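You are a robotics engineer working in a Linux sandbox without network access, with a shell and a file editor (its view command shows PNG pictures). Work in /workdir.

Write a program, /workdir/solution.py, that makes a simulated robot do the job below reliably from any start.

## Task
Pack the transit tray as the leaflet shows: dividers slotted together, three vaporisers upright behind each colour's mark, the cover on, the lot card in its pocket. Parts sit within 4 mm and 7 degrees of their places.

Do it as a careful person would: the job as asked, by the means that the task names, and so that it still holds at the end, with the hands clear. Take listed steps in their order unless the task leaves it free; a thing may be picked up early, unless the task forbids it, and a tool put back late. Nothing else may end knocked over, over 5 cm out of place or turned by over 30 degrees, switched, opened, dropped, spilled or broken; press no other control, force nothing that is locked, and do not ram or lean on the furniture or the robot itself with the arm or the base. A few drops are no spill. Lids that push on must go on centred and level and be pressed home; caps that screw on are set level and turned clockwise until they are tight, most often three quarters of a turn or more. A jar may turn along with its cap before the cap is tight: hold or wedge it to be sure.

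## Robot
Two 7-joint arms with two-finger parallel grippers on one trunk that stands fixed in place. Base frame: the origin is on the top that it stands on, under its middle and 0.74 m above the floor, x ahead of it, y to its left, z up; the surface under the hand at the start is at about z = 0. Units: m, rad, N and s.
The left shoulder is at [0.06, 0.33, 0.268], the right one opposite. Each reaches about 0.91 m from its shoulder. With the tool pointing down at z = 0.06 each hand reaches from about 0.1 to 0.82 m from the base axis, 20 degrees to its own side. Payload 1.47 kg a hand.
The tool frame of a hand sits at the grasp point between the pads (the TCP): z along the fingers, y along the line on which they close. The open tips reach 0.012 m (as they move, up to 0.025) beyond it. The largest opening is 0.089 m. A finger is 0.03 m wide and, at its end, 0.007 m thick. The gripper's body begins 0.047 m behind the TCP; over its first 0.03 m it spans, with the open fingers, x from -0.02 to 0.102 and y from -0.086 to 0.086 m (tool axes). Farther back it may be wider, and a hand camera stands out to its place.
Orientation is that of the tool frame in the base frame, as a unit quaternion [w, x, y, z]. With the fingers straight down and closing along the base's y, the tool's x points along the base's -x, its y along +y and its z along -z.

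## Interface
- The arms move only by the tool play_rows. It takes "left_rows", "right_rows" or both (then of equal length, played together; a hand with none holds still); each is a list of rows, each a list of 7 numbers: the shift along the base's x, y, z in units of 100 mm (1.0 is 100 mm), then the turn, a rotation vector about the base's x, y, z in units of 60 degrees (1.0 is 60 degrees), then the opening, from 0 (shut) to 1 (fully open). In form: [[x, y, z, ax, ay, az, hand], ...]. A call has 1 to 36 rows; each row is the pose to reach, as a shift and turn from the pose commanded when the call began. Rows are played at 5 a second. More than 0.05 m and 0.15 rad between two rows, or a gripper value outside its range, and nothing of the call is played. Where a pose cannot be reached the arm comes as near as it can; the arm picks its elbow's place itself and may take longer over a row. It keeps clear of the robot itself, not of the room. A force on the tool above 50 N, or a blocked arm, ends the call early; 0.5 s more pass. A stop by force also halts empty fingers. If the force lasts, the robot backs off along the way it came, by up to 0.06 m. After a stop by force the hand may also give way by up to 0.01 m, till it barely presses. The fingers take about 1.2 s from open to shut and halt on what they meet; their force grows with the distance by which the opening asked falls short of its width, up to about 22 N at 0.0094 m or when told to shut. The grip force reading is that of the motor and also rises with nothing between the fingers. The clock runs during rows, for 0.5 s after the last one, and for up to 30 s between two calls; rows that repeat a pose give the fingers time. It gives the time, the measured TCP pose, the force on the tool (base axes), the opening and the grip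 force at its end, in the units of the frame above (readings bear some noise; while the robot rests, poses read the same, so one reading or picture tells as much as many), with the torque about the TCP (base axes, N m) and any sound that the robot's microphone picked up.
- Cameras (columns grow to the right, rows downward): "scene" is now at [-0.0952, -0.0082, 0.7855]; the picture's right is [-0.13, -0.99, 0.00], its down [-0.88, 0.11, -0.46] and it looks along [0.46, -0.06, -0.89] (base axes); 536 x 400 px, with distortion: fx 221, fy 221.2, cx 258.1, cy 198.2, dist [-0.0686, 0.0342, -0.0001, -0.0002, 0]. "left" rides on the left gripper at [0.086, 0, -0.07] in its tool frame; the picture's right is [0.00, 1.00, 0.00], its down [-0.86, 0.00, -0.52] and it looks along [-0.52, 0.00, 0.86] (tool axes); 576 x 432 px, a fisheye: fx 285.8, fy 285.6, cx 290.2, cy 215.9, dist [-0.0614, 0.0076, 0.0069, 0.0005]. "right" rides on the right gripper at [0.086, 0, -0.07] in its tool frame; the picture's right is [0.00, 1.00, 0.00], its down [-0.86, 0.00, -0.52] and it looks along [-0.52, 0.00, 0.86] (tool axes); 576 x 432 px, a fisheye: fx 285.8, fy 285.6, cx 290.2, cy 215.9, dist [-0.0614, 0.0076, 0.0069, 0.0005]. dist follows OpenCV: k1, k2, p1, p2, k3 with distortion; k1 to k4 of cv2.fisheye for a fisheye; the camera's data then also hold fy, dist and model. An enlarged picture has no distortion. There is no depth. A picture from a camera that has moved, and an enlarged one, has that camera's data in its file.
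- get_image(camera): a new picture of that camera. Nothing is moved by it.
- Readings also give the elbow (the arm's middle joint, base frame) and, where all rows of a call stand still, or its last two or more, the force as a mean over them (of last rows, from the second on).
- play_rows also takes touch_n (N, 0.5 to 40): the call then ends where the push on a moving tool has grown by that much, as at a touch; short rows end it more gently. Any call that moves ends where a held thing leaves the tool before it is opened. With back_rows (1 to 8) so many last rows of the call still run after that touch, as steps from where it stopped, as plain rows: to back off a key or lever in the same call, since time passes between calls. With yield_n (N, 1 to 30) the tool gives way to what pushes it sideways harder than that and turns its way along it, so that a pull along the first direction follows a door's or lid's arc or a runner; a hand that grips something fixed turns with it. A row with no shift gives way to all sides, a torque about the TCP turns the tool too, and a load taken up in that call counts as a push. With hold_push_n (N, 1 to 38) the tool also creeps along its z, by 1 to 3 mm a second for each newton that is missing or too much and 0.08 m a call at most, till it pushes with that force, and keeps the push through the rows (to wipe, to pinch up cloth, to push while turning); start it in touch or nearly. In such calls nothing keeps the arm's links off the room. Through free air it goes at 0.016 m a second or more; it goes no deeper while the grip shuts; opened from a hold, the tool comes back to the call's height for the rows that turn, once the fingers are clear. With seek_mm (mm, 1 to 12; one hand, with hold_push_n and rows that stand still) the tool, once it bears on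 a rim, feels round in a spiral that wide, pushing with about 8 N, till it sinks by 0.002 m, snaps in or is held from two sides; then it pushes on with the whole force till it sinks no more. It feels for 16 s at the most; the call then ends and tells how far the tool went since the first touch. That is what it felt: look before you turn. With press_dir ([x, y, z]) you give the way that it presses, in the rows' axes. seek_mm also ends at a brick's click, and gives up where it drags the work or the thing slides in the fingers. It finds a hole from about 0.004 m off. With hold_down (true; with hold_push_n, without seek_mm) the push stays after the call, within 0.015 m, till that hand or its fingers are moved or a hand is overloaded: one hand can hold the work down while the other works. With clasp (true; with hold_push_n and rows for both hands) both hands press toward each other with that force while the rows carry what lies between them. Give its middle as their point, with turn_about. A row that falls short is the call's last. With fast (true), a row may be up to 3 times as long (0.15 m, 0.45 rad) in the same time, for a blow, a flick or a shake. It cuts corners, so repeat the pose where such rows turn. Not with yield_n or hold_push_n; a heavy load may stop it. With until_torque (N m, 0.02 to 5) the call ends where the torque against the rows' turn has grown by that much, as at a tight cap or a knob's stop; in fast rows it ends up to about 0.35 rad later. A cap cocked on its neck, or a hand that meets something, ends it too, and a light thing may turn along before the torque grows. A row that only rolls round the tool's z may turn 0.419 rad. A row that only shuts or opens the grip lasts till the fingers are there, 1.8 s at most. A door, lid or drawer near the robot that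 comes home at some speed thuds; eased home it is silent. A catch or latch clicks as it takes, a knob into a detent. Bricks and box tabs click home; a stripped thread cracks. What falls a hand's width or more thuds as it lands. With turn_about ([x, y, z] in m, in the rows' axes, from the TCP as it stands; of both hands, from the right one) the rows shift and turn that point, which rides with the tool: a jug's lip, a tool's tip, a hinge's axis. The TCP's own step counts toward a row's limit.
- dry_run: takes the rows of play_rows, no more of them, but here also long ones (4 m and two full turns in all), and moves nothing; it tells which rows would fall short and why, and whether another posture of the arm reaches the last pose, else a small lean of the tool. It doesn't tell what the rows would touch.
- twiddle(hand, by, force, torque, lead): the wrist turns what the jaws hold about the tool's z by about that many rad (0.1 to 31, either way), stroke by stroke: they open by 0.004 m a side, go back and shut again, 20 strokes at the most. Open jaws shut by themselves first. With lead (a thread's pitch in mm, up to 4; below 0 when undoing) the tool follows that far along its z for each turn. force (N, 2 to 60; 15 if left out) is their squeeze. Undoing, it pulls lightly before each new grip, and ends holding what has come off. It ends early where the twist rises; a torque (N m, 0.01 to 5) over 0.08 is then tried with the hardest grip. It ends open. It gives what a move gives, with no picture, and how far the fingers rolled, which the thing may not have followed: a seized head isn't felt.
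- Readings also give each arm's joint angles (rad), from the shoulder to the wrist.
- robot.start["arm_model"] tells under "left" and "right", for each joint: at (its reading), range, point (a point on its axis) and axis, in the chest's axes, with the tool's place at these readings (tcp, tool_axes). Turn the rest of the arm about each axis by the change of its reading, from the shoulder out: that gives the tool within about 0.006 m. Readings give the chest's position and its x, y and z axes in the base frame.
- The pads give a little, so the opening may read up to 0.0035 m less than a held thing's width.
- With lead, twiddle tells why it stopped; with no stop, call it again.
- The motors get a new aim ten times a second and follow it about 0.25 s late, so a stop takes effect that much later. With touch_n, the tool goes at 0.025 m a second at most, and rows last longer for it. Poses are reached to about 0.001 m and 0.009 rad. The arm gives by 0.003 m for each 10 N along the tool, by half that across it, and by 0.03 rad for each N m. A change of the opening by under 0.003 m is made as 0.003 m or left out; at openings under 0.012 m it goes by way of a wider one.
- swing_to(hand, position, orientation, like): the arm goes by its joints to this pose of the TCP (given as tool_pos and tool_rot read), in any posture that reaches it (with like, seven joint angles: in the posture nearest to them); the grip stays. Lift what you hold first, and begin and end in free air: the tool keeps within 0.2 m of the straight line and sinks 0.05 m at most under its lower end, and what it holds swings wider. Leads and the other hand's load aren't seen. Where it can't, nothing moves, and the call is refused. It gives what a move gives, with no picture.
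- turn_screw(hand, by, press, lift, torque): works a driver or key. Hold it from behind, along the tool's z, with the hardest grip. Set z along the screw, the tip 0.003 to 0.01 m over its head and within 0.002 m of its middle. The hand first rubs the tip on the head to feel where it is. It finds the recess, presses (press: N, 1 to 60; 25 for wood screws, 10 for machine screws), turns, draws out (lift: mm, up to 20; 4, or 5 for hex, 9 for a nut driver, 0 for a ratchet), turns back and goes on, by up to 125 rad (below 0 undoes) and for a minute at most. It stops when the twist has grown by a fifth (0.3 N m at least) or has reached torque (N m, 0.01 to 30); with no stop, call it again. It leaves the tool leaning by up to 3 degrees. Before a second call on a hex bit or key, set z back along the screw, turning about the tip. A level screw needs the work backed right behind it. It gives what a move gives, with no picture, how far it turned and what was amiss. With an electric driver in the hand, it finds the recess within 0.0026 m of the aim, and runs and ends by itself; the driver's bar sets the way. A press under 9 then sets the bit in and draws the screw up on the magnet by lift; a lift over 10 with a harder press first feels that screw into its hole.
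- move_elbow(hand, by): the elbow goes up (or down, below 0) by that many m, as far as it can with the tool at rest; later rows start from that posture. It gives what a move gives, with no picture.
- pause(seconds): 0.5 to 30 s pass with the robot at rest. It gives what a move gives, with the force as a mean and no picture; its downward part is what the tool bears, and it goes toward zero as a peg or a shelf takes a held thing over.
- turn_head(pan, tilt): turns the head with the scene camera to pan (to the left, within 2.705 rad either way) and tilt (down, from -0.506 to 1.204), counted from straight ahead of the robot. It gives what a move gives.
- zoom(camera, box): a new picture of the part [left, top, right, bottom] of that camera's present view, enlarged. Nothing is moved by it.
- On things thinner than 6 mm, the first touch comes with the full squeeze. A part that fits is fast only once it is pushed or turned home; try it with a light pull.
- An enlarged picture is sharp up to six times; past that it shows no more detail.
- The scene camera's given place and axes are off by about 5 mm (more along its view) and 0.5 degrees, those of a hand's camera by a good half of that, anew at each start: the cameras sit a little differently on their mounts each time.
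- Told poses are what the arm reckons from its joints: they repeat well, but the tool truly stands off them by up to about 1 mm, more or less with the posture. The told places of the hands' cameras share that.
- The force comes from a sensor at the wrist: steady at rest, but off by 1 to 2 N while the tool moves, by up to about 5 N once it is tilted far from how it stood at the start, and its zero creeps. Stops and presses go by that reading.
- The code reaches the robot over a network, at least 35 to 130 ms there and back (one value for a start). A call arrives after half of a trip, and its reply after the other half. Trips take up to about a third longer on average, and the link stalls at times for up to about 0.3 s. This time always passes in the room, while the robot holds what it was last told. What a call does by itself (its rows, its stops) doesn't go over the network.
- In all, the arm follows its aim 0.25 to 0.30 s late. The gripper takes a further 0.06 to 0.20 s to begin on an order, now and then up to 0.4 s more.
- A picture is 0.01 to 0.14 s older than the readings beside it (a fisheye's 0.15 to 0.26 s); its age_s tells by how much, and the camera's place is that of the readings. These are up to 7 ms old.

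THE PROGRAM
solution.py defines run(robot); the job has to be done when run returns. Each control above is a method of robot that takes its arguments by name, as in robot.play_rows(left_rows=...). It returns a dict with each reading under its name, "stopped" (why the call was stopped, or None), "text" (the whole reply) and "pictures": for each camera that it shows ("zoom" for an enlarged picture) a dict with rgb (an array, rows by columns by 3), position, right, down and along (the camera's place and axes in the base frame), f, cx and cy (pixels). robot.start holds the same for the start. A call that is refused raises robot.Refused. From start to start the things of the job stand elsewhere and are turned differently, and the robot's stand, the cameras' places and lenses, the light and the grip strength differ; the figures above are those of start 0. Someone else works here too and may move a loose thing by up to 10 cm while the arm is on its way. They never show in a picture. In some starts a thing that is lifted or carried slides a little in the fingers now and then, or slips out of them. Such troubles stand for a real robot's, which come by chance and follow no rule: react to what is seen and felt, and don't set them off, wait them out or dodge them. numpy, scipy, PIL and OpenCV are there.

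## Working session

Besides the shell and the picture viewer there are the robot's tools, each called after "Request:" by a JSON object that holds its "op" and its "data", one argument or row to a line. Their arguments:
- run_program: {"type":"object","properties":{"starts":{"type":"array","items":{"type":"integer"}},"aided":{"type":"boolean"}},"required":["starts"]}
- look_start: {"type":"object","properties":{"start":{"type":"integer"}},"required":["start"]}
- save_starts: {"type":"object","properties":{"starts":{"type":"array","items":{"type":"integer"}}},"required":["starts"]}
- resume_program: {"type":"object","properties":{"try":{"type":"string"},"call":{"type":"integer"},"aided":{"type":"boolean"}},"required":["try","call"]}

Start 0 reads:
time_s: 0.0
left_tool_pos: [0.3759, 0.2708, 0.3515]
left_tool_rot: [0.0, -0.001, 1.0, 0.0]
left_force: [0.0, 0.0, 0.0]
left_wrist_torque: [0.0, 0.0, 0.0]
left_grip_width: 0.0888
left_grasp_force: 0.0
left_joint angles: [1.087, -0.698, -0.604, 2.157, -0.374, 1.587, -2.545]
left_elbow: [0.014, 0.4811, 0.5199]
right_tool_pos: [0.3784, -0.0988, 0.302]
right_tool_rot: [0.0, -0.001, 1.0, 0.0]
right_force: [0.0, 0.0, 0.0]
right_wrist_torque: [0.0, 0.0, 0.0]
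right_grip_width: 0.0888
right_grasp_force: 0.1
right_joint angles: [0.853, -0.297, -0.197, 2.126, -0.059, 1.307, -2.461]
right_elbow: [0.044, -0.3643, 0.5631]
chest position: [-0.0001, 0.0001, 0.2679]
chest axes: [[1.0, 0.0004, 0.0], [-0.0004, 1.0, 0.0], [0.0, 0.0, 1.0]]
head pan, tilt: [-0.126, 1.093]
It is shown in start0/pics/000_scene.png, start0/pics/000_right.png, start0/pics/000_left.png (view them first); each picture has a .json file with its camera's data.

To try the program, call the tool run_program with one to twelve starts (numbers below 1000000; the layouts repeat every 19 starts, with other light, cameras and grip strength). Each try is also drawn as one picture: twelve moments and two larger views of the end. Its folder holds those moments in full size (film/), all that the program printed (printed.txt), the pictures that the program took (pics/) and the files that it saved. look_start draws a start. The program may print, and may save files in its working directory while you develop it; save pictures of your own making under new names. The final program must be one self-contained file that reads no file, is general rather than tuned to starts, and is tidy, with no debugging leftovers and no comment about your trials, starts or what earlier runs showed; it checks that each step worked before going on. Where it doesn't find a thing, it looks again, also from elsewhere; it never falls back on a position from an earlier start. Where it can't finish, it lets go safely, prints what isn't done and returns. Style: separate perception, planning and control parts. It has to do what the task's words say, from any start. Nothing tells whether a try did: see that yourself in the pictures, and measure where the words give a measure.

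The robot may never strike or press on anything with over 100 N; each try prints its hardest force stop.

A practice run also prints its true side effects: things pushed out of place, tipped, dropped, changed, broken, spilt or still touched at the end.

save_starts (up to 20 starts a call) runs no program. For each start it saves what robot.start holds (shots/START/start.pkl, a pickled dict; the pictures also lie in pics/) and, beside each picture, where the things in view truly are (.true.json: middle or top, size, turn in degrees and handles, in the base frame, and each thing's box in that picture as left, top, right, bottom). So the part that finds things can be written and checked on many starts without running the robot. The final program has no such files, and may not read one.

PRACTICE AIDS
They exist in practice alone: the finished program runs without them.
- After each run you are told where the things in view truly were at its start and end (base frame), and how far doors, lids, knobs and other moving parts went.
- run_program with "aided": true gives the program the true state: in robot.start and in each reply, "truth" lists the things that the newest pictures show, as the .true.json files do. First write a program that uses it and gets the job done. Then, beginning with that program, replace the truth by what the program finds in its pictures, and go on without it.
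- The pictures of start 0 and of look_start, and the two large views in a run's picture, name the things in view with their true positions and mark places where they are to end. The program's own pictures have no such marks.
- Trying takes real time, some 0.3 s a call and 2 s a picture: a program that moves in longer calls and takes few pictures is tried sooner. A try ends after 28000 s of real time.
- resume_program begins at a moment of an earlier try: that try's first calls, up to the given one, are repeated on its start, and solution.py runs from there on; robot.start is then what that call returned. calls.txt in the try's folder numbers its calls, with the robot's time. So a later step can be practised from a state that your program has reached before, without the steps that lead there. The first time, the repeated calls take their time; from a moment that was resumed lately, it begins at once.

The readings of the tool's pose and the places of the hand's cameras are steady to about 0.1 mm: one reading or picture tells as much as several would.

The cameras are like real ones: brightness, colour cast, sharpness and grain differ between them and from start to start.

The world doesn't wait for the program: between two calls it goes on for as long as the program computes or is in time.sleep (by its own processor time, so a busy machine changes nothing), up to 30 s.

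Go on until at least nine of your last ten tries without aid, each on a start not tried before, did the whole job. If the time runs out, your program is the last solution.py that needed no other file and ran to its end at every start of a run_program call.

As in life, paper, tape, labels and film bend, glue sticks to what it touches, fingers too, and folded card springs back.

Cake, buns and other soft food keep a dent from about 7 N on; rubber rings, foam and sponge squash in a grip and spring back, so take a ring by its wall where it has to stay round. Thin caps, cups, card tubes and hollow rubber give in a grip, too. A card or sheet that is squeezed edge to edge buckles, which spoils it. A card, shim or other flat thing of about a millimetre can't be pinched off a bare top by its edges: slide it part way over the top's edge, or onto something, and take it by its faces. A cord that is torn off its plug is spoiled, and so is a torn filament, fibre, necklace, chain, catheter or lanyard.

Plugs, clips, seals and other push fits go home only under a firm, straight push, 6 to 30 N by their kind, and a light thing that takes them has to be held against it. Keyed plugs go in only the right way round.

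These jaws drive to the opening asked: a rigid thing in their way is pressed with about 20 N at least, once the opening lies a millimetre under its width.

```bash
cd /workdir; ls -laR . | head -50; cat start0/pics/*.json; nproc; free -g; python3 -c "import cv2, scipy, numpy; print(cv2.__version__, scipy.__version__, numpy.__version__)"
```

```text
.:
total 16
drwxr-xr-x  4 agent agent 4096 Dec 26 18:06 .
drwxr-xr-x 22 root  root  4096 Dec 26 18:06 ..
drwxr-xr-x  2 agent agent 4096 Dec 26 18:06 pics
drwxr-xr-x  3 agent agent 4096 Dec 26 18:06 start0

./pics:
total 8
drwxr-xr-x 2 agent agent 4096 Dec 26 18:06 .
drwxr-xr-x 4 agent agent 4096 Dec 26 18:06 ..

./start0:
total 12
drwxr-xr-x 3 agent agent 4096 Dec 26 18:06 .
drwxr-xr-x 4 agent agent 4096 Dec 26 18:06 ..
drwxr-xr-x 2 agent agent 4096 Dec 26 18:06 pics

./start0/pics:
total 1096
drwxr-xr-x 2 agent agent   4096 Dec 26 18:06 .
drwxr-xr-x 3 agent agent   4096 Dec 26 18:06 ..
-rw-r--r-- 1 agent agent    271 Jan  1  1970 000_left.json
-rw-r--r-- 1 agent agent 398858 Jan  1  1970 000_left.png
-rw-r--r-- 1 agent agent    272 Jan  1  1970 000_right.json
-rw-r--r-- 1 agent agent 375496 Jan  1  1970 000_right.png
-rw-r--r-- 1 agent agent    281 Jan  1  1970 000_scene.json
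-rw-r--r-- 1 agent agent 319684 Jan  1  1970 000_scene.png
{"position": [0.2901, 0.2709, 0.4212], "right": [-0.0026, 1.0, 0.0011], "down": [0.8556, 0.0017, 0.5175], "along": [0.5175, 0.0023, -0.8556], "f": 285.8, "cx": 290.2, "cy": 215.9, "fy": 285.6, "dist": [-0.0614, 0.0076, 0.0069, 0.0005], "model": "fisheye", "age_s": 0.222}{"position": [0.2933, -0.0996, 0.3708], "right": [-0.0012, 1.0, 0.0017], "down": [0.8557, 0.0001, 0.5176], "along": [0.5176, 0.0022, -0.8557], "f": 285.8, "cx": 290.2, "cy": 215.9, "fy": 285.6, "dist": [-0.0614, 0.0076, 0.0069, 0.0005], "model": "fisheye", "age_s": 0.196}{"position": [-0.0952, -0.0082, 0.7855], "right": [-0.1254, -0.9921, 0.0], "down": [-0.8807, 0.1114, -0.4604], "along": [0.4568, -0.0578, -0.8877], "f": 221.0, "cx": 258.1, "cy": 198.2, "fy": 221.2, "dist": [-0.0686, 0.0342, -0.0001, -0.0002, 0], "model": "radial", "age_s": 0.053}2
               total        used        free      shared  buff/cache   available
Mem:               3           0           3           0           0           3
Swap:              0           0           0
4.12.0 1.16.1 2.3.5
```

View /workdir/start0/pics/000_scene.png

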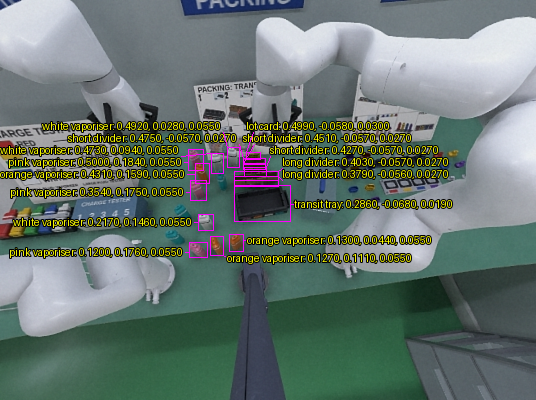

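View /workdir/start0/pics/000_right.png

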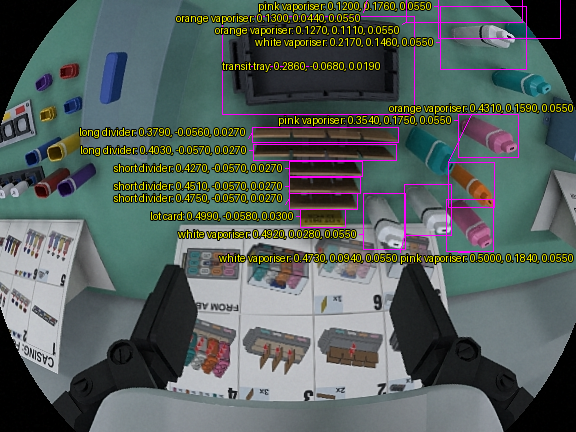

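View /workdir/start0/pics/000_left.png

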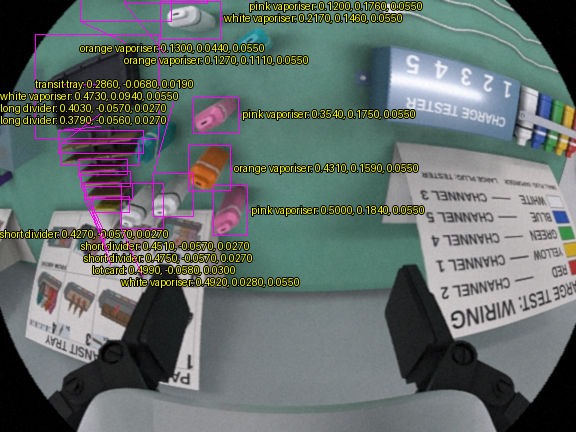

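Request:
{"op": "save_starts", "data": {
  "starts": [0,1,2,3,4,5,6,7,8,9,10,11,12,13,14,15,16,17,18]
}}

```text
shots/0: start.pkl, pics/000_scene.true.json, pics/000_right.true.json, pics/000_left.true.json
shots/1: start.pkl, pics/000_scene.true.json, pics/000_right.true.json, pics/000_left.true.json
shots/2: start.pkl, pics/000_scene.true.json, pics/000_right.true.json, pics/000_left.true.json
shots/3: start.pkl, pics/000_scene.true.json, pics/000_right.true.json, pics/000_left.true.json
shots/4: start.pkl, pics/000_scene.true.json, pics/000_right.true.json, pics/000_left.true.json
shots/5: start.pkl, pics/000_scene.true.json, pics/000_right.true.json, pics/000_left.true.json
shots/6: start.pkl, pics/000_scene.true.json, pics/000_right.true.json, pics/000_left.true.json
shots/7: start.pkl, pics/000_scene.true.json, pics/000_right.true.json, pics/000_left.true.json
shots/8: start.pkl, pics/000_scene.true.json, pics/000_right.true.json, pics/000_left.true.json
shots/9: start.pkl, pics/000_scene.true.json, pics/000_right.true.json, pics/000_left.true.json
shots/10: start.pkl, pics/000_scene.true.json, pics/000_right.true.json, pics/000_left.true.json
shots/11: start.pkl, pics/000_scene.true.json, pics/000_right.true.json, pics/000_left.true.json
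shots/12: start.pkl, pics/000_scene.true.json, pics/000_right.true.json, pics/000_left.true.json
shots/13: start.pkl, pics/000_scene.true.json, pics/000_right.true.json, pics/000_left.true.json
shots/14: start.pkl, pics/000_scene.true.json, pics/000_right.true.json, pics/000_left.true.json
shots/15: start.pkl, pics/000_scene.true.json, pics/000_right.true.json, pics/000_left.true.json
shots/16: start.pkl, pics/000_scene.true.json, pics/000_right.true.json, pics/000_left.true.json
shots/17: start.pkl, pics/000_scene.true.json, pics/000_right.true.json, pics/000_left.true.json
shots/18: start.pkl, pics/000_scene.true.json, pics/000_right.true.json, pics/000_left.true.json
```

Request:
{"op": "look_start", "data": {
  "start": 1
}}

```text
time_s: 0.0
left_tool_pos: [0.3783, 0.266, 0.3275]
left_tool_rot: [-0.001, 0.001, 1.0, 0.001]
left_force: [0.0, 0.0, 0.0]
left_wrist_torque: [0.0, 0.0, 0.0]
left_grip_width: 0.0889
left_grasp_force: 0.0
left_joint angles: [1.25, -0.778, -0.707, 2.211, -0.473, 1.574, -2.442]
left_elbow: [0.036, 0.5089, 0.5051]
right_tool_pos: [0.549, -0.3298, 0.2162]
right_tool_rot: [0.0, 0.0, 1.0, 0.001]
right_force: [0.0, 0.0, 0.0]
right_wrist_torque: [0.0, 0.0, 0.0]
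right_grip_width: 0.0889
right_grasp_force: 0.1
right_joint angles: [-1.843, -0.401, 1.693, 1.967, 0.436, 1.162, 2.817]
right_elbow: [0.1421, -0.228, 0.5351]
chest position: [-0.0001, -0.0, 0.2679]
chest axes: [[1.0, 0.0, 0.0], [0.0, 1.0, 0.0], [0.0, 0.0, 1.0]]
head pan, tilt: [-0.089, 1.134]
pictures: runs/002_start1/pics/000_scene.png, runs/002_start1/pics/000_right.png, runs/002_start1/pics/000_left.png
```

```bash
cd /workdir; cat shots/0/pics/000_scene.true.json; echo; python3 -c "
import pickle
d=pickle.load(open('shots/0/start.pkl','rb'))
for k,v in d.items():
    if k=='pictures':
        for c,p in v.items(): print(c,{a:(b if a!='rgb' else b.shape) for a,b in p.items()})
    else: print(k,repr(v))
"
```

```text
{"time_s": 0.0, "things": [{"name": "transit tray", "centre": [0.286, -0.068, 0.019], "size": [0.207, 0.108, 0.038], "yaw": -86.0, "tilt": 0, "foot_top_z": [0.0, 0.038], "box": [234, 185, 290, 221]}, {"name": "long divider", "centre": [0.379, -0.056, 0.027], "size": [0.176, 0.003, 0.046], "yaw": -91.0, "tilt": 0, "foot_top_z": [0.004, 0.05], "box": [234, 176, 278, 186]}, {"name": "long divider", "centre": [0.403, -0.057, 0.027], "size": [0.176, 0.003, 0.046], "yaw": -91.0, "tilt": 0, "foot_top_z": [0.004, 0.05], "box": [234, 171, 278, 180]}, {"name": "short divider", "centre": [0.427, -0.057, 0.027], "size": [0.091, 0.003, 0.046], "yaw": -91.0, "tilt": 0, "foot_top_z": [0.004, 0.05], "box": [244, 167, 266, 176]}, {"name": "short divider", "centre": [0.451, -0.057, 0.027], "size": [0.091, 0.003, 0.046], "yaw": -91.0, "tilt": 0, "foot_top_z": [0.004, 0.05], "box": [243, 163, 265, 169]}, {"name": "short divider", "centre": [0.475, -0.057, 0.027], "size": [0.091, 0.003, 0.046], "yaw": -91.0, "tilt": 0, "foot_top_z": [0.004, 0.05], "box": [243, 158, 265, 164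]}, {"name": "lot card", "centre": [0.499, -0.058, 0.03], "size": [0.06, 0.002, 0.052], "yaw": -91.0, "tilt": 0, "foot_top_z": [0.004, 0.056], "box": [246, 152, 260, 159]}, {"name": "pink vaporiser", "centre": [0.5, 0.184, 0.055], "size": [0.038, 0.024, 0.109], "yaw": -63.0, "tilt": 0, "foot_top_z": [0.0, 0.109], "box": [188, 149, 203, 170]}, {"name": "pink vaporiser", "centre": [0.354, 0.175, 0.055], "size": [0.038, 0.024, 0.109], "yaw": -67.0, "tilt": 0, "foot_top_z": [0.0, 0.109], "box": [190, 180, 206, 200]}, {"name": "pink vaporiser", "centre": [0.12, 0.176, 0.055], "size": [0.038, 0.024, 0.109], "yaw": -114.0, "tilt": 0, "foot_top_z": [0.0, 0.109], "box": [189, 242, 207, 257]}, {"name": "orange vaporiser", "centre": [0.431, 0.159, 0.055], "size": [0.038, 0.024, 0.109], "yaw": -120.0, "tilt": 0, "foot_top_z": [0.0, 0.109], "box": [195, 163, 209, 183]}, {"name": "orange vaporiser", "centre": [0.13, 0.044, 0.055], "size": [0.038, 0.024, 0.109], "yaw": -59.0, "tilt": 0, "foot_top_z": [0.0, 0.109], "box": [229, 234, 243, 251]}, {"name": "orange vaporiser", "centre": [0.127, 0.111, 0.055], "size": [0.038, 0.024, 0.109], "yaw": 14.0, "tilt": 0, "foot_top_z": [0.0, 0.109], "box": [210, 236, 223, 255]}, {"name": "white vaporiser", "centre": [0.217, 0.146, 0.055], "size": [0.038, 0.024, 0.109], "yaw": -90.0, "tilt": 0, "foot_top_z": [0.0, 0.109], "box": [198, 214, 213, 230]}, {"name": "white vaporiser", "centre": [0.492, 0.028, 0.055], "size": [0.038, 0.024, 0.109], "yaw": -108.0, "tilt": 0, "foot_top_z": [0.0, 0.109], "box": [227, 147, 239, 167]}, {"name": "white vaporiser", "centre": [0.473, 0.094, 0.055], "size": [0.038, 0.024, 0.109], "yaw": -88.0, "tilt": 0, "foot_top_z": [0.0, 0.109], "box": [211, 153, 223, 173]}]}
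stopped None
text 'time_s: 0.0\nleft_tool_pos: [0.3759, 0.2708, 0.3515]\nleft_tool_rot: [0.0, -0.001, 1.0, 0.0]\nleft_force: [0.0, 0.0, 0.0]\nleft_wrist_torque: [0.0, 0.0, 0.0]\nleft_grip_width: 0.0888\nleft_grasp_force: 0.0\nleft_joint angles: [1.087, -0.698, -0.604, 2.157, -0.374, 1.587, -2.545]\nleft_elbow: [0.014, 0.4811, 0.5199]\nright_tool_pos: [0.3784, -0.0988, 0.302]\nright_tool_rot: [0.0, -0.001, 1.0, 0.0]\nright_force: [0.0, 0.0, 0.0]\nright_wrist_torque: [0.0, 0.0, 0.0]\nright_grip_width: 0.0888\nright_grasp_force: 0.1\nright_joint angles: [0.853, -0.297, -0.197, 2.126, -0.059, 1.307, -2.461]\nright_elbow: [0.044, -0.3643, 0.5631]\nchest position: [-0.0001, 0.0001, 0.2679]\nchest axes: [[1.0, 0.0004, 0.0], [-0.0004, 1.0, 0.0], [0.0, 0.0, 1.0]]\nhead pan, tilt: [-0.126, 1.093]'
time_s 0.0
left_tool_pos [0.3759, 0.2708, 0.3515]
left_tool_rot [0.0, -0.001, 1.0, 0.0]
left_force [0.0, 0.0, 0.0]
left_wrist_torque [0.0, 0.0, 0.0]
left_grip_width 0.0888
left_grasp_force 0.0
left_joint angles [1.087, -0.698, -0.604, 2.157, -0.374, 1.587, -2.545]
left_elbow [0.014, 0.4811, 0.5199]
right_tool_pos [0.3784, -0.0988, 0.302]
right_tool_rot [0.0, -0.001, 1.0, 0.0]
right_force [0.0, 0.0, 0.0]
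right_wrist_torque [0.0, 0.0, 0.0]
right_grip_width 0.0888
right_grasp_force 0.1
right_joint angles [0.853, -0.297, -0.197, 2.126, -0.059, 1.307, -2.461]
right_elbow [0.044, -0.3643, 0.5631]
chest position [-0.0001, 0.0001, 0.2679]
chest axes [[1.0, 0.0004, 0.0], [-0.0004, 1.0, 0.0], [0.0, 0.0, 1.0]]
head pan, tilt [-0.126, 1.093]
scene {'position': array([-0.0952, -0.0082,  0.7855]), 'right': array([-0.1254, -0.9921,  0.    ]), 'down': array([-0.8807,  0.1114, -0.4604]), 'along': array([ 0.4568, -0.0578, -0.8877]), 'f': 221.0, 'cx': 258.1, 'cy': 198.2, 'fy': 221.2, 'dist': array([-0.0686,  0.0342, -0.0001, -0.0002,  0.    ]), 'model': 'radial', 'age_s': 0.053, 'rgb': (400, 536, 3)}
right {'position': array([ 0.2933, -0.0996,  0.3708]), 'right': array([-0.0012,  1.    ,  0.0017]), 'down': array([8.557e-01, 1.000e-04, 5.176e-01]), 'along': array([ 0.5176,  0.0022, -0.8557]), 'f': 285.8, 'cx': 290.2, 'cy': 215.9, 'fy': 285.6, 'dist': array([-0.0614,  0.0076,  0.0069,  0.0005]), 'model': 'fisheye', 'age_s': 0.196, 'rgb': (432, 576, 3)}
left {'position': array([0.2901, 0.2709, 0.4212]), 'right': array([-0.0026,  1.    ,  0.0011]), 'down': array([0.8556, 0.0017, 0.5175]), 'along': array([ 0.5175,  0.0023, -0.8556]), 'f': 285.8, 'cx': 290.2, 'cy': 215.9, 'fy': 285.6, 'dist': array([-0.0614,  0.0076,  0.0069,  0.0005]), 'model': 'fisheye', 'age_s': 0.222, 'rgb': (432, 576, 3)}
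arm_model {'left': {'at': [1.08786, -0.69761, -0.60353, 2.15723, -0.3735, 1.58668, -2.54434], 'range': [[-3.05433, 3.05433], [-2.02458, 2.05949], [-3.05433, 3.05433], [-0.05236, 3.15905], [-3.05433, 3.05433], [-1.65806, 3.10669], [-3.05433, 3.05433]], 'point': [[0.06, 0.33, 0.0], [0.06, 0.33, 0.0], [-0.0274, 0.4967, 0.2246], [0.0144, 0.4812, 0.2523], [0.3128, 0.3132, 0.3302], [0.3128, 0.3132, 0.3302], [0.3757, 0.2706, 0.2332]], 'axis': [[0.0, 0.0, -1.0], [0.8856, 0.4644, 0.0], [0.2983, -0.5689, -0.7664], [0.5272, 0.7676, -0.3646], [-0.8278, 0.5607, -0.0165], [0.5608, 0.828, 0.0002], [-0.0006, 0.0002, 1.0]], 'slides': [False, False, False, False, False, False, False], 'tcp': [0.3758, 0.2706, 0.0834], 'tool_axes': [[-1.0, -0.0019, -0.0006], [-0.0019, 1.0, -0.0002], [0.0006, -0.0002, -1.0]]}, 'right': {'at': [0.85382, -0.29618, -0.19652, 2.12581, -0.05934, 1.30673, -2.46161], 'range': [[-3.05433, 3.05433], [-2.02458, 2.05949], [-3.05433, 3.05433], [-0.05236, 3.15905], [-3.05433, 3.05433], [-1.65806, 3.10669], [-3.05433, 3.05433]], 'point': [[0.06, -0.33, 0.0], [0.06, -0.33, 0.0], [0.0038, -0.3945, 0.2803], [0.0439, -0.3641, 0.2953], [0.3194, -0.1468, 0.2807], [0.3194, -0.1468, 0.2807], [0.3784, -0.0989, 0.1838]], 'axis': [[0.0, 0.0, 1.0], [-0.7537, 0.6572, 0.0], [-0.1918, -0.22, 0.9564], [-0.6165, 0.7853, 0.057], [0.7501, 0.6078, -0.2606], [-0.6296, 0.7769, -0.0003], [0.0005, 0.0, -1.0]], 'slides': [False, False, False, False, False, False, False], 'tcp': [0.3785, -0.0989, 0.034], 'tool_axes': [[-1.0, -0.0009, -0.0005], [-0.0009, 1.0, 0.0], [0.0005, 0.0, -1.0]]}}
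```

View /workdir/runs/002_start1/pics/000_scene.png

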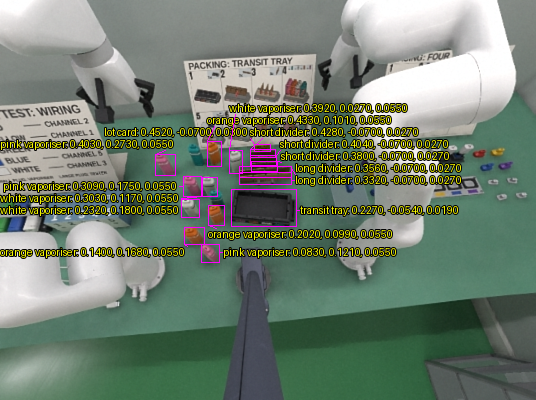

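```bash
cd /workdir; python3 -c "
import json,glob
for s in range(19):
    seen={}
    for c in ['scene','left','right']:
        for t in json.load(open(f'shots/{s}/pics/000_{c}.true.json'))['things']:
            seen[(t['name'],tuple(t['centre']))]=t
    print('---',s)
    for (n,c),t in seen.items():
        if 'vapor' in n: continue
        print('  ',n,c,t['size'],t['yaw'],t['foot_top_z'], {k:v for k,v in t.items() if k not in ('name','centre','size','yaw','tilt','foot_top_z','box')})
    print('  ',[(n.split()[0],c[:2],t['yaw']) for (n,c),t in seen.items() if 'vapor' in n], {tuple(t['size']) for (n,c),t in seen.items() if 'vapor' in n})
"
python3 -c "
import pickle,numpy as np,cv2
ims=[]
for s in range(19):
    d=pickle.load(open(f'/workdir/shots/{s}/start.pkl','rb'))
    im=d['pictures']['scene']['rgb'][:,:,::-1].copy()
    cv2.putText(im,str(s),(10,380),0,1,(0,0,255),2)
    ims.append(im)
    print(s,d['left_tool_pos'],d['right_tool_pos'],d['head pan, tilt'],d['pictures']['scene']['position'],d['pictures']['scene']['f'], d['chest position'])
ims.append(ims[0]*0)
import os
os.makedirs('/workdir/v',exist_ok=True)
for k in range(0,20,6):
    g=(ims[k:k+6]+[ims[0]*0]*6)[:6]
    cv2.imwrite(f'/workdir/v/scenes{k}.png',np.vstack([np.hstack(g[:3]),np.hstack(g[3:])]))
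"
```

```text
--- 0
   transit tray (0.286, -0.068, 0.019) [0.207, 0.108, 0.038] -86.0 [0.0, 0.038] {}
   long divider (0.379, -0.056, 0.027) [0.176, 0.003, 0.046] -91.0 [0.004, 0.05] {}
   long divider (0.403, -0.057, 0.027) [0.176, 0.003, 0.046] -91.0 [0.004, 0.05] {}
   short divider (0.427, -0.057, 0.027) [0.091, 0.003, 0.046] -91.0 [0.004, 0.05] {}
   short divider (0.451, -0.057, 0.027) [0.091, 0.003, 0.046] -91.0 [0.004, 0.05] {}
   short divider (0.475, -0.057, 0.027) [0.091, 0.003, 0.046] -91.0 [0.004, 0.05] {}
   lot card (0.499, -0.058, 0.03) [0.06, 0.002, 0.052] -91.0 [0.004, 0.056] {}
   [('pink', (0.5, 0.184), -63.0), ('pink', (0.354, 0.175), -67.0), ('pink', (0.12, 0.176), -114.0), ('orange', (0.431, 0.159), -120.0), ('orange', (0.13, 0.044), -59.0), ('orange', (0.127, 0.111), 14.0), ('white', (0.217, 0.146), -90.0), ('white', (0.492, 0.028), -108.0), ('white', (0.473, 0.094), -88.0)] {(0.038, 0.024, 0.109)}
--- 1
   transit tray (0.227, -0.054, 0.019) [0.207, 0.108, 0.038] -101.0 [0.0, 0.038] {}
   long divider (0.332, -0.07, 0.027) [0.176, 0.003, 0.046] -90.0 [0.004, 0.05] {}
   long divider (0.356, -0.07, 0.027) [0.176, 0.003, 0.046] -90.0 [0.004, 0.05] {}
   short divider (0.38, -0.07, 0.027) [0.091, 0.003, 0.046] -90.0 [0.004, 0.05] {}
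   short divider (0.404, -0.07, 0.027) [0.091, 0.003, 0.046] -90.0 [0.004, 0.05] {}
   short divider (0.428, -0.07, 0.027) [0.091, 0.003, 0.046] -90.0 [0.004, 0.05] {}
   lot card (0.452, -0.07, 0.03) [0.06, 0.002, 0.052] -90.0 [0.004, 0.056] {}
   [('pink', (0.403, 0.273), -90.0), ('pink', (0.309, 0.175), -96.0), ('pink', (0.083, 0.121), -129.0), ('orange', (0.433, 0.101), -61.0), ('orange', (0.202, 0.099), -71.0), ('orange', (0.14, 0.168), -87.0), ('white', (0.232, 0.18), -94.0), ('white', (0.392, 0.027), -77.0), ('white', (0.303, 0.117), -96.0)] {(0.038, 0.024, 0.109)}
--- 2
   transit tray (0.243, -0.058, 0.019) [0.207, 0.108, 0.038] -78.0 [0.0, 0.038] {}
   long divider (0.37, -0.095, 0.027) [0.176, 0.003, 0.046] -109.0 [0.004, 0.05] {}
   long divider (0.393, -0.102, 0.027) [0.176, 0.003, 0.046] -109.0 [0.004, 0.05] {}
   short divider (0.416, -0.11, 0.027) [0.091, 0.003, 0.046] -109.0 [0.004, 0.05] {}
   short divider (0.439, -0.118, 0.027) [0.091, 0.003, 0.046] -109.0 [0.004, 0.05] {}
   short divider (0.461, -0.126, 0.027) [0.091, 0.003, 0.046] -109.0 [0.004, 0.05] {}
   lot card (0.484, -0.133, 0.03) [0.06, 0.002, 0.052] -109.0 [0.004, 0.056] {}
   [('pink', (0.502, 0.172), -84.0), ('pink', (0.354, 0.162), -52.0), ('pink', (0.192, 0.151), 12.0), ('orange', (0.481, 0.11), -71.0), ('orange', (0.13, 0.062), -111.0), ('orange', (0.133, 0.169), -101.0), ('white', (0.255, 0.17), -100.0), ('white', (0.472, -0.008), -53.0), ('white', (0.298, 0.168), -87.0)] {(0.038, 0.024, 0.109)}
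--- 3
   transit tray (0.241, -0.108, 0.019) [0.207, 0.108, 0.038] 60.0 [0.0, 0.038] {}
   long divider (0.377, -0.137, 0.027) [0.176, 0.003, 0.046] -80.0 [0.004, 0.05] {}
   long divider (0.4, -0.133, 0.027) [0.176, 0.003, 0.046] -80.0 [0.004, 0.05] {}
   short divider (0.424, -0.128, 0.027) [0.091, 0.003, 0.046] -80.0 [0.004, 0.05] {}
   short divider (0.447, -0.124, 0.027) [0.091, 0.003, 0.046] -80.0 [0.004, 0.05] {}
   short divider (0.471, -0.12, 0.027) [0.091, 0.003, 0.046] -80.0 [0.004, 0.05] {}
   lot card (0.495, -0.115, 0.03) [0.06, 0.002, 0.052] -80.0 [0.004, 0.056] {}
   [('pink', (0.448, 0.269), -124.0), ('pink', (0.367, 0.17), -72.0), ('pink', (0.186, 0.211), -117.0), ('orange', (0.434, 0.184), -96.0), ('orange', (0.188, 0.12), -74.0), ('orange', (0.22, 0.045), -74.0), ('white', (0.27, 0.161), -111.0), ('white', (0.357, 0.101), -83.0), ('white', (0.407, 0.053), -99.0)] {(0.038, 0.024, 0.109)}
--- 4
   transit tray (0.229, -0.043, 0.019) [0.207, 0.108, 0.038] -93.0 [0.0, 0.038] {}
   long divider (0.327, -0.05, 0.027) [0.176, 0.003, 0.046] -89.0 [0.004, 0.05] {}
   long divider (0.351, -0.049, 0.027) [0.176, 0.003, 0.046] -89.0 [0.004, 0.05] {}
   short divider (0.375, -0.049, 0.027) [0.091, 0.003, 0.046] -89.0 [0.004, 0.05] {}
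   short divider (0.399, -0.048, 0.027) [0.091, 0.003, 0.046] -89.0 [0.004, 0.05] {}
   short divider (0.423, -0.048, 0.027) [0.091, 0.003, 0.046] -89.0 [0.004, 0.05] {}
   lot card (0.447, -0.048, 0.03) [0.06, 0.002, 0.052] -89.0 [0.004, 0.056] {}
   [('pink', (0.388, 0.277), 102.0), ('pink', (0.302, 0.22), -90.0), ('pink', (0.118, 0.246), -96.0), ('orange', (0.427, 0.09), -121.0), ('orange', (0.095, 0.094), -99.0), ('orange', (0.095, 0.15), -96.0), ('white', (0.202, 0.226), -95.0), ('white', (0.21, 0.125), -85.0), ('white', (0.357, 0.115), -60.0)] {(0.038, 0.024, 0.109)}
--- 5
   transit tray (0.235, -0.058, 0.019) [0.207, 0.108, 0.038] -76.0 [0.0, 0.038] {}
   long divider (0.372, -0.04, 0.027) [0.176, 0.003, 0.046] -116.0 [0.004, 0.05] {}
   long divider (0.394, -0.05, 0.027) [0.176, 0.003, 0.046] -116.0 [0.004, 0.05] {}
   short divider (0.415, -0.061, 0.027) [0.091, 0.003, 0.046] -116.0 [0.004, 0.05] {}
   short divider (0.437, -0.071, 0.027) [0.091, 0.003, 0.046] -116.0 [0.004, 0.05] {}
   short divider (0.459, -0.082, 0.027) [0.091, 0.003, 0.046] -116.0 [0.004, 0.05] {}
   lot card (0.48, -0.092, 0.03) [0.06, 0.002, 0.052] -116.0 [0.004, 0.056] {}
   [('pink', (0.321, 0.292), -110.0), ('pink', (0.366, 0.154), -75.0), ('pink', (0.105, 0.12), -92.0), ('orange', (0.443, 0.181), -94.0), ('orange', (0.218, 0.093), -82.0), ('orange', (0.152, 0.1), -85.0), ('white', (0.308, 0.176), -92.0), ('white', (0.366, 0.085), -96.0), ('white', (0.473, 0.081), -112.0)] {(0.038, 0.024, 0.109)}
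--- 6
   transit tray (0.26, -0.265, 0.019) [0.207, 0.108, 0.038] -92.0 [0.0, 0.038] {}
   long divider (0.356, -0.257, 0.027) [0.176, 0.003, 0.046] -98.0 [0.004, 0.05] {}
   long divider (0.38, -0.26, 0.027) [0.176, 0.003, 0.046] -98.0 [0.004, 0.05] {}
   short divider (0.404, -0.263, 0.027) [0.091, 0.003, 0.046] -98.0 [0.004, 0.05] {}
   short divider (0.428, -0.266, 0.027) [0.091, 0.003, 0.046] -98.0 [0.004, 0.05] {}
   short divider (0.451, -0.269, 0.027) [0.091, 0.003, 0.046] -98.0 [0.004, 0.05] {}
   lot card (0.475, -0.273, 0.03) [0.06, 0.002, 0.052] -98.0 [0.004, 0.056] {}
   [('pink', (0.491, 0.031), -105.0), ('pink', (0.351, -0.048), -92.0), ('pink', (0.157, -0.102), -68.0), ('orange', (0.419, -0.016), -122.0), ('orange', (0.167, -0.158), -88.0), ('orange', (0.222, -0.031), -86.0), ('white', (0.216, -0.12), -94.0), ('white', (0.436, -0.171), -80.0), ('white', (0.425, -0.082), -75.0)] {(0.038, 0.024, 0.109)}
--- 7
   transit tray (0.265, -0.048, 0.019) [0.207, 0.108, 0.038] -86.0 [0.0, 0.038] {}
   long divider (0.375, -0.042, 0.027) [0.176, 0.003, 0.046] -84.0 [0.004, 0.05] {}
   long divider (0.399, -0.04, 0.027) [0.176, 0.003, 0.046] -84.0 [0.004, 0.05] {}
   short divider (0.423, -0.037, 0.027) [0.091, 0.003, 0.046] -84.0 [0.004, 0.05] {}
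   short divider (0.447, -0.035, 0.027) [0.091, 0.003, 0.046] -84.0 [0.004, 0.05] {}
   short divider (0.471, -0.032, 0.027) [0.091, 0.003, 0.046] -84.0 [0.004, 0.05] {}
   lot card (0.495, -0.03, 0.03) [0.06, 0.002, 0.052] -84.0 [0.004, 0.056] {}
   [('pink', (0.477, 0.19), -62.0), ('pink', (0.368, 0.167), -70.0), ('pink', (0.175, 0.149), -107.0), ('orange', (0.481, 0.066), -115.0), ('orange', (0.248, 0.106), -117.0), ('orange', (0.121, 0.145), -107.0), ('white', (0.246, 0.188), -77.0), ('white', (0.357, 0.107), -95.0), ('white', (0.412, 0.095), -55.0)] {(0.038, 0.024, 0.109)}
--- 8
   transit tray (0.248, -0.065, 0.019) [0.207, 0.108, 0.038] -74.0 [0.0, 0.038] {}
   long divider (0.372, -0.033, 0.027) [0.176, 0.003, 0.046] -88.0 [0.004, 0.05] {}
   long divider (0.396, -0.032, 0.027) [0.176, 0.003, 0.046] -88.0 [0.004, 0.05] {}
   short divider (0.42, -0.031, 0.027) [0.091, 0.003, 0.046] -88.0 [0.004, 0.05] {}
   short divider (0.444, -0.031, 0.027) [0.091, 0.003, 0.046] -88.0 [0.004, 0.05] {}
   short divider (0.468, -0.03, 0.027) [0.091, 0.003, 0.046] -88.0 [0.004, 0.05] {}
   lot card (0.492, -0.029, 0.03) [0.06, 0.002, 0.052] -88.0 [0.004, 0.056] {}
   [('pink', (0.426, 0.258), -91.0), ('pink', (0.365, 0.177), -77.0), ('pink', (0.178, 0.102), -123.0), ('orange', (0.471, 0.175), -82.0), ('orange', (0.257, 0.087), -106.0), ('orange', (0.25, 0.154), -86.0), ('white', (0.313, 0.179), -94.0), ('white', (0.354, 0.094), -105.0), ('white', (0.433, 0.088), -79.0)] {(0.038, 0.024, 0.109)}
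--- 9
   transit tray (0.224, -0.08, 0.019) [0.207, 0.108, 0.038] -99.0 [0.0, 0.038] {}
   long divider (0.332, -0.07, 0.027) [0.176, 0.003, 0.046] -90.0 [0.004, 0.05] {}
   long divider (0.356, -0.07, 0.027) [0.176, 0.003, 0.046] -90.0 [0.004, 0.05] {}
   short divider (0.38, -0.07, 0.027) [0.091, 0.003, 0.046] -90.0 [0.004, 0.05] {}
   short divider (0.404, -0.07, 0.027) [0.091, 0.003, 0.046] -90.0 [0.004, 0.05] {}
   short divider (0.428, -0.07, 0.027) [0.091, 0.003, 0.046] -90.0 [0.004, 0.05] {}
   lot card (0.452, -0.07, 0.03) [0.06, 0.002, 0.052] -90.0 [0.004, 0.056] {}
   [('pink', (0.443, 0.252), -78.0), ('pink', (0.303, 0.17), -96.0), ('pink', (0.109, 0.118), -82.0), ('orange', (0.454, 0.157), -102.0), ('orange', (0.115, -0.017), -76.0), ('orange', (0.166, 0.141), -120.0), ('white', (0.254, 0.176), -85.0), ('white', (0.299, 0.079), -79.0), ('white', (0.373, 0.13), -110.0)] {(0.038, 0.024, 0.109)}
--- 10
   transit tray (0.275, -0.069, 0.019) [0.207, 0.108, 0.038] -79.0 [0.0, 0.038] {}
   long divider (0.382, -0.07, 0.027) [0.176, 0.003, 0.046] -90.0 [0.004, 0.05] {}
   long divider (0.406, -0.07, 0.027) [0.176, 0.003, 0.046] -90.0 [0.004, 0.05] {}
   short divider (0.43, -0.07, 0.027) [0.091, 0.003, 0.046] -90.0 [0.004, 0.05] {}
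   short divider (0.454, -0.07, 0.027) [0.091, 0.003, 0.046] -90.0 [0.004, 0.05] {}
   short divider (0.478, -0.07, 0.027) [0.091, 0.003, 0.046] -90.0 [0.004, 0.05] {}
   lot card (0.502, -0.07, 0.03) [0.06, 0.002, 0.052] -90.0 [0.004, 0.056] {}
   [('pink', (0.421, 0.257), -87.0), ('pink', (0.355, 0.169), -103.0), ('pink', (0.144, 0.1), 170.0), ('orange', (0.434, 0.197), -56.0), ('orange', (0.214, 0.081), -93.0), ('orange', (0.213, 0.164), -76.0), ('white', (0.267, 0.176), -79.0), ('white', (0.444, 0.022), -106.0), ('white', (0.407, 0.083), -77.0)] {(0.038, 0.024, 0.109)}
--- 11
   transit tray (0.282, -0.105, 0.019) [0.207, 0.108, 0.038] -97.0 [0.0, 0.038] {}
   long divider (0.382, -0.07, 0.027) [0.176, 0.003, 0.046] -90.0 [0.004, 0.05] {}
   long divider (0.406, -0.07, 0.027) [0.176, 0.003, 0.046] -90.0 [0.004, 0.05] {}
   short divider (0.43, -0.07, 0.027) [0.091, 0.003, 0.046] -90.0 [0.004, 0.05] {}
   short divider (0.454, -0.07, 0.027) [0.091, 0.003, 0.046] -90.0 [0.004, 0.05] {}
   short divider (0.478, -0.07, 0.027) [0.091, 0.003, 0.046] -90.0 [0.004, 0.05] {}
   lot card (0.502, -0.07, 0.03) [0.06, 0.002, 0.052] -90.0 [0.004, 0.056] {}
   [('pink', (0.463, 0.257), -125.0), ('pink', (0.365, 0.176), -98.0), ('pink', (0.193, 0.261), -111.0), ('orange', (0.476, 0.166), -72.0), ('orange', (0.172, 0.027), -55.0), ('orange', (0.239, 0.158), -90.0), ('white', (0.197, 0.126), -82.0), ('white', (0.375, 0.079), -71.0), ('white', (0.314, 0.178), -68.0)] {(0.038, 0.024, 0.109)}
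--- 12
   transit tray (0.284, -0.024, 0.019) [0.207, 0.108, 0.038] -97.0 [0.0, 0.038] {}
   long divider (0.382, -0.02, 0.027) [0.176, 0.003, 0.046] -90.0 [0.004, 0.05] {}
   long divider (0.406, -0.02, 0.027) [0.176, 0.003, 0.046] -90.0 [0.004, 0.05] {}
   short divider (0.43, -0.02, 0.027) [0.091, 0.003, 0.046] -90.0 [0.004, 0.05] {}
   short divider (0.454, -0.02, 0.027) [0.091, 0.003, 0.046] -90.0 [0.004, 0.05] {}
   short divider (0.478, -0.02, 0.027) [0.091, 0.003, 0.046] -90.0 [0.004, 0.05] {}
   lot card (0.502, -0.02, 0.03) [0.06, 0.002, 0.052] -90.0 [0.004, 0.056] {}
   [('pink', (0.434, 0.32), -115.0), ('pink', (0.348, 0.222), -86.0), ('pink', (0.184, 0.166), -72.0), ('orange', (0.465, 0.088), -100.0), ('orange', (0.18, 0.096), -111.0), ('orange', (0.233, 0.169), -92.0), ('white', (0.221, 0.236), -86.0), ('white', (0.36, 0.162), -68.0), ('white', (0.46, 0.163), -78.0)] {(0.038, 0.024, 0.109)}
--- 13
   transit tray (0.238, -0.25, 0.019) [0.207, 0.108, 0.038] -87.0 [0.0, 0.038] {}
   long divider (0.372, -0.277, 0.027) [0.176, 0.003, 0.046] -79.0 [0.004, 0.05] {}
   long divider (0.396, -0.272, 0.027) [0.176, 0.003, 0.046] -79.0 [0.004, 0.05] {}
   short divider (0.419, -0.268, 0.027) [0.091, 0.003, 0.046] -79.0 [0.004, 0.05] {}
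   short divider (0.443, -0.263, 0.027) [0.091, 0.003, 0.046] -79.0 [0.004, 0.05] {}
   short divider (0.466, -0.259, 0.027) [0.091, 0.003, 0.046] -79.0 [0.004, 0.05] {}
   lot card (0.49, -0.254, 0.03) [0.06, 0.002, 0.052] -79.0 [0.004, 0.056] {}
   [('pink', (0.512, 0.019), -124.0), ('pink', (0.358, -0.025), -80.0), ('pink', (0.253, 0.028), -108.0), ('orange', (0.459, -0.027), -104.0), ('orange', (0.227, -0.108), -94.0), ('orange', (0.144, -0.049), -107.0), ('white', (0.312, -0.019), -91.0), ('white', (0.354, -0.143), -59.0), ('white', (0.43, -0.141), -80.0)] {(0.038, 0.024, 0.109)}
--- 14
   transit tray (0.242, -0.287, 0.019) [0.207, 0.108, 0.038] -66.0 [0.0, 0.038] {}
   long divider (0.372, -0.29, 0.027) [0.176, 0.003, 0.046] -90.0 [0.004, 0.05] {}
   long divider (0.396, -0.29, 0.027) [0.176, 0.003, 0.046] -90.0 [0.004, 0.05] {}
   short divider (0.42, -0.29, 0.027) [0.091, 0.003, 0.046] -90.0 [0.004, 0.05] {}
   short divider (0.444, -0.29, 0.027) [0.091, 0.003, 0.046] -90.0 [0.004, 0.05] {}
   short divider (0.468, -0.29, 0.027) [0.091, 0.003, 0.046] -90.0 [0.004, 0.05] {}
   lot card (0.492, -0.29, 0.03) [0.06, 0.002, 0.052] -90.0 [0.004, 0.056] {}
   [('pink', (0.506, 0.008), -111.0), ('pink', (0.378, -0.042), -78.0), ('pink', (0.192, -0.046), -130.0), ('orange', (0.471, -0.109), -67.0), ('orange', (0.197, -0.116), -116.0), ('orange', (0.253, -0.086), -119.0), ('white', (0.308, -0.046), -74.0), ('white', (0.451, -0.191), -111.0), ('white', (0.409, -0.1), -84.0)] {(0.038, 0.024, 0.109)}
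--- 15
   transit tray (0.244, -0.296, 0.019) [0.207, 0.108, 0.038] -106.0 [0.0, 0.038] {}
   long divider (0.37, -0.246, 0.027) [0.176, 0.003, 0.046] -75.0 [0.004, 0.05] {}
   long divider (0.393, -0.24, 0.027) [0.176, 0.003, 0.046] -75.0 [0.004, 0.05] {}
   short divider (0.416, -0.234, 0.027) [0.091, 0.003, 0.046] -75.0 [0.004, 0.05] {}
   short divider (0.439, -0.227, 0.027) [0.091, 0.003, 0.046] -75.0 [0.004, 0.05] {}
   short divider (0.462, -0.221, 0.027) [0.091, 0.003, 0.046] -75.0 [0.004, 0.05] {}
   lot card (0.485, -0.215, 0.03) [0.06, 0.002, 0.052] -75.0 [0.004, 0.056] {}
   [('pink', (0.452, 0.043), -131.0), ('pink', (0.376, -0.036), -84.0), ('pink', (0.138, 0.024), -127.0), ('orange', (0.479, -0.084), -66.0), ('orange', (0.216, -0.117), -77.0), ('orange', (0.226, -0.026), -88.0), ('white', (0.281, -0.042), -100.0), ('white', (0.362, -0.11), -69.0), ('white', (0.414, -0.115), -83.0)] {(0.038, 0.024, 0.109)}
--- 16
   transit tray (0.261, 0.048, 0.019) [0.207, 0.108, 0.038] -88.0 [0.0, 0.038] {}
   long divider (0.359, -0.013, 0.027) [0.176, 0.003, 0.046] -95.0 [0.004, 0.05] {}
   long divider (0.383, -0.015, 0.027) [0.176, 0.003, 0.046] -95.0 [0.004, 0.05] {}
   short divider (0.407, -0.017, 0.027) [0.091, 0.003, 0.046] -95.0 [0.004, 0.05] {}
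   short divider (0.431, -0.019, 0.027) [0.091, 0.003, 0.046] -95.0 [0.004, 0.05] {}
   short divider (0.455, -0.021, 0.027) [0.091, 0.003, 0.046] -95.0 [0.004, 0.05] {}
   lot card (0.479, -0.024, 0.03) [0.06, 0.002, 0.052] -95.0 [0.004, 0.056] {}
   [('pink', (0.349, 0.395), -128.0), ('pink', (0.349, 0.255), -86.0), ('pink', (0.237, 0.356), -92.0), ('orange', (0.418, 0.321), -90.0), ('orange', (0.167, 0.131), -85.0), ('orange', (0.222, 0.276), -121.0), ('white', (0.276, 0.273), -75.0), ('white', (0.465, 0.091), -72.0), ('white', (0.437, 0.198), -122.0)] {(0.038, 0.024, 0.109)}
--- 17
   transit tray (0.279, -0.306, 0.019) [0.207, 0.108, 0.038] -98.0 [0.0, 0.038] {}
   long divider (0.382, -0.27, 0.027) [0.176, 0.003, 0.046] -90.0 [0.004, 0.05] {}
   long divider (0.406, -0.27, 0.027) [0.176, 0.003, 0.046] -90.0 [0.004, 0.05] {}
   short divider (0.43, -0.27, 0.027) [0.091, 0.003, 0.046] -90.0 [0.004, 0.05] {}
   short divider (0.454, -0.27, 0.027) [0.091, 0.003, 0.046] -90.0 [0.004, 0.05] {}
   short divider (0.478, -0.27, 0.027) [0.091, 0.003, 0.046] -90.0 [0.004, 0.05] {}
   lot card (0.502, -0.27, 0.03) [0.06, 0.002, 0.052] -90.0 [0.004, 0.056] {}
   [('pink', (0.497, -0.059), -106.0), ('pink', (0.353, -0.047), -77.0), ('pink', (0.124, 0.045), -100.0), ('orange', (0.411, -0.025), -119.0), ('orange', (0.104, -0.232), -73.0), ('orange', (0.241, -0.071), 175.0), ('white', (0.246, -0.151), -52.0), ('white', (0.463, -0.171), -87.0), ('white', (0.351, -0.11), -105.0)] {(0.038, 0.024, 0.109)}
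--- 18
   transit tray (0.283, -0.096, 0.019) [0.207, 0.108, 0.038] -87.0 [0.0, 0.038] {}
   long divider (0.379, -0.071, 0.027) [0.176, 0.003, 0.046] -97.0 [0.004, 0.05] {}
   long divider (0.403, -0.073, 0.027) [0.176, 0.003, 0.046] -97.0 [0.004, 0.05] {}
   short divider (0.427, -0.076, 0.027) [0.091, 0.003, 0.046] -97.0 [0.004, 0.05] {}
   short divider (0.45, -0.079, 0.027) [0.091, 0.003, 0.046] -97.0 [0.004, 0.05] {}
   short divider (0.474, -0.082, 0.027) [0.091, 0.003, 0.046] -97.0 [0.004, 0.05] {}
   lot card (0.498, -0.085, 0.03) [0.06, 0.002, 0.052] -97.0 [0.004, 0.056] {}
   [('pink', (0.439, 0.226), -100.0), ('pink', (0.368, 0.155), -94.0), ('pink', (0.091, 0.138), -53.0), ('orange', (0.492, 0.122), -91.0), ('orange', (0.219, 0.084), -111.0), ('orange', (0.22, 0.149), -90.0), ('white', (0.257, 0.202), -90.0), ('white', (0.374, 0.056), -87.0), ('white', (0.454, 0.014), -102.0)] {(0.038, 0.024, 0.109)}
0 [0.3759, 0.2708, 0.3515] [0.3784, -0.0988, 0.302] [-0.126, 1.093] [-0.0952 -0.0082  0.7855] 221.0 [-0.0001, 0.0001, 0.2679]
1 [0.3783, 0.266, 0.3275] [0.549, -0.3298, 0.2162] [-0.089, 1.134] [-0.098  -0.0055  0.7828] 251.5 [-0.0001, -0.0, 0.2679]
2 [0.4737, 0.3532, 0.2505] [0.3791, -0.0993, 0.3108] [0.002, 1.075] [-9.360e-02  1.000e-04  7.866e-01] 278.9 [-0.0001, -0.0, 0.2679]
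3 [0.4008, 0.2316, 0.2665] [0.4253, -0.1835, 0.2945] [-0.126, 1.068] [-0.0935 -0.0085  0.7871] 231.2 [0.0001, 0.0001, 0.2682]
4 [0.3521, 0.2995, 0.3271] [0.4623, 0.0166, 0.3074] [-0.07, 1.114] [-0.0964 -0.0045  0.784 ] 229.4 [0.0001, 0.0001, 0.268]
5 [0.432, 0.3133, 0.2899] [0.4388, -0.1478, 0.2928] [-0.236, 1.114] [-0.098  -0.0148  0.7841] 289.4 [0.0001, 0.0, 0.2679]
6 [0.4611, -0.0288, 0.2436] [0.3686, -0.3511, 0.3499] [-0.548, 1.079] [-0.1035 -0.0346  0.7864] 217.1 [0.0, 0.0, 0.268]
7 [0.4053, 0.2955, 0.2762] [0.3749, -0.1125, 0.3425] [-0.11, 1.098] [-0.0956 -0.0072  0.7851] 296.5 [-0.0001, -0.0, 0.2679]
8 [0.3463, 0.307, 0.3381] [0.4488, -0.113, 0.2682] [-0.113, 1.084] [-0.0946 -0.0076  0.786 ] 268.3 [-0.0001, -0.0001, 0.2679]
9 [0.4835, 0.4009, 0.312] [0.3753, -0.1117, 0.3505] [-0.01, 1.098] [-9.510e-02 -6.000e-04  7.851e-01] 280.6 [0.0001, 0.0001, 0.268]
10 [0.3831, 0.2605, 0.3022] [0.3873, -0.0587, 0.2991] [-0.169, 1.093] [-0.0957 -0.0111  0.7855] 245.0 [-0.0001, -0.0001, 0.2681]
11 [0.3394, 0.1966, 0.3499] [0.3831, -0.0831, 0.3294] [-0.056, 1.059] [-0.0926 -0.0038  0.7876] 236.2 [0.0001, -0.0, 0.268]
12 [0.4002, 0.3535, 0.2925] [0.3884, -0.0484, 0.3342] [0.108, 1.058] [-0.0926  0.0073  0.7878] 241.4 [0.0001, 0.0, 0.2679]
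13 [0.5636, 0.0301, 0.2664] [0.4239, -0.4808, 0.2903] [-0.604, 0.949] [-0.0983 -0.0424  0.7956] 214.1 [0.0, -0.0002, 0.2681]
14 [0.3895, -0.0417, 0.3204] [0.4463, -0.4461, 0.3388] [-0.665, 0.96] [-0.1016 -0.0458  0.7948] 224.2 [-0.0001, 0.0001, 0.2679]
15 [0.5079, 0.0043, 0.2998] [0.3824, -0.509, 0.3537] [-0.457, 1.096] [-0.1017 -0.0287  0.7852] 290.3 [-0.0001, 0.0001, 0.2681]
16 [0.3823, 0.5149, 0.3123] [0.3901, 0.0323, 0.2755] [0.094, 1.087] [-0.0946  0.0061  0.7859] 228.6 [-0.0001, -0.0001, 0.268]
17 [0.463, 0.0045, 0.278] [0.4467, -0.4593, 0.261] [-0.442, 1.07] [-0.0996 -0.0286  0.787 ] 219.1 [0.0001, -0.0, 0.268]
18 [0.4016, 0.23, 0.3063] [0.4526, -0.0965, 0.2829] [-0.058, 1.105] [-0.0958 -0.0037  0.7847] 253.3 [-0.0001, -0.0001, 0.268]
```

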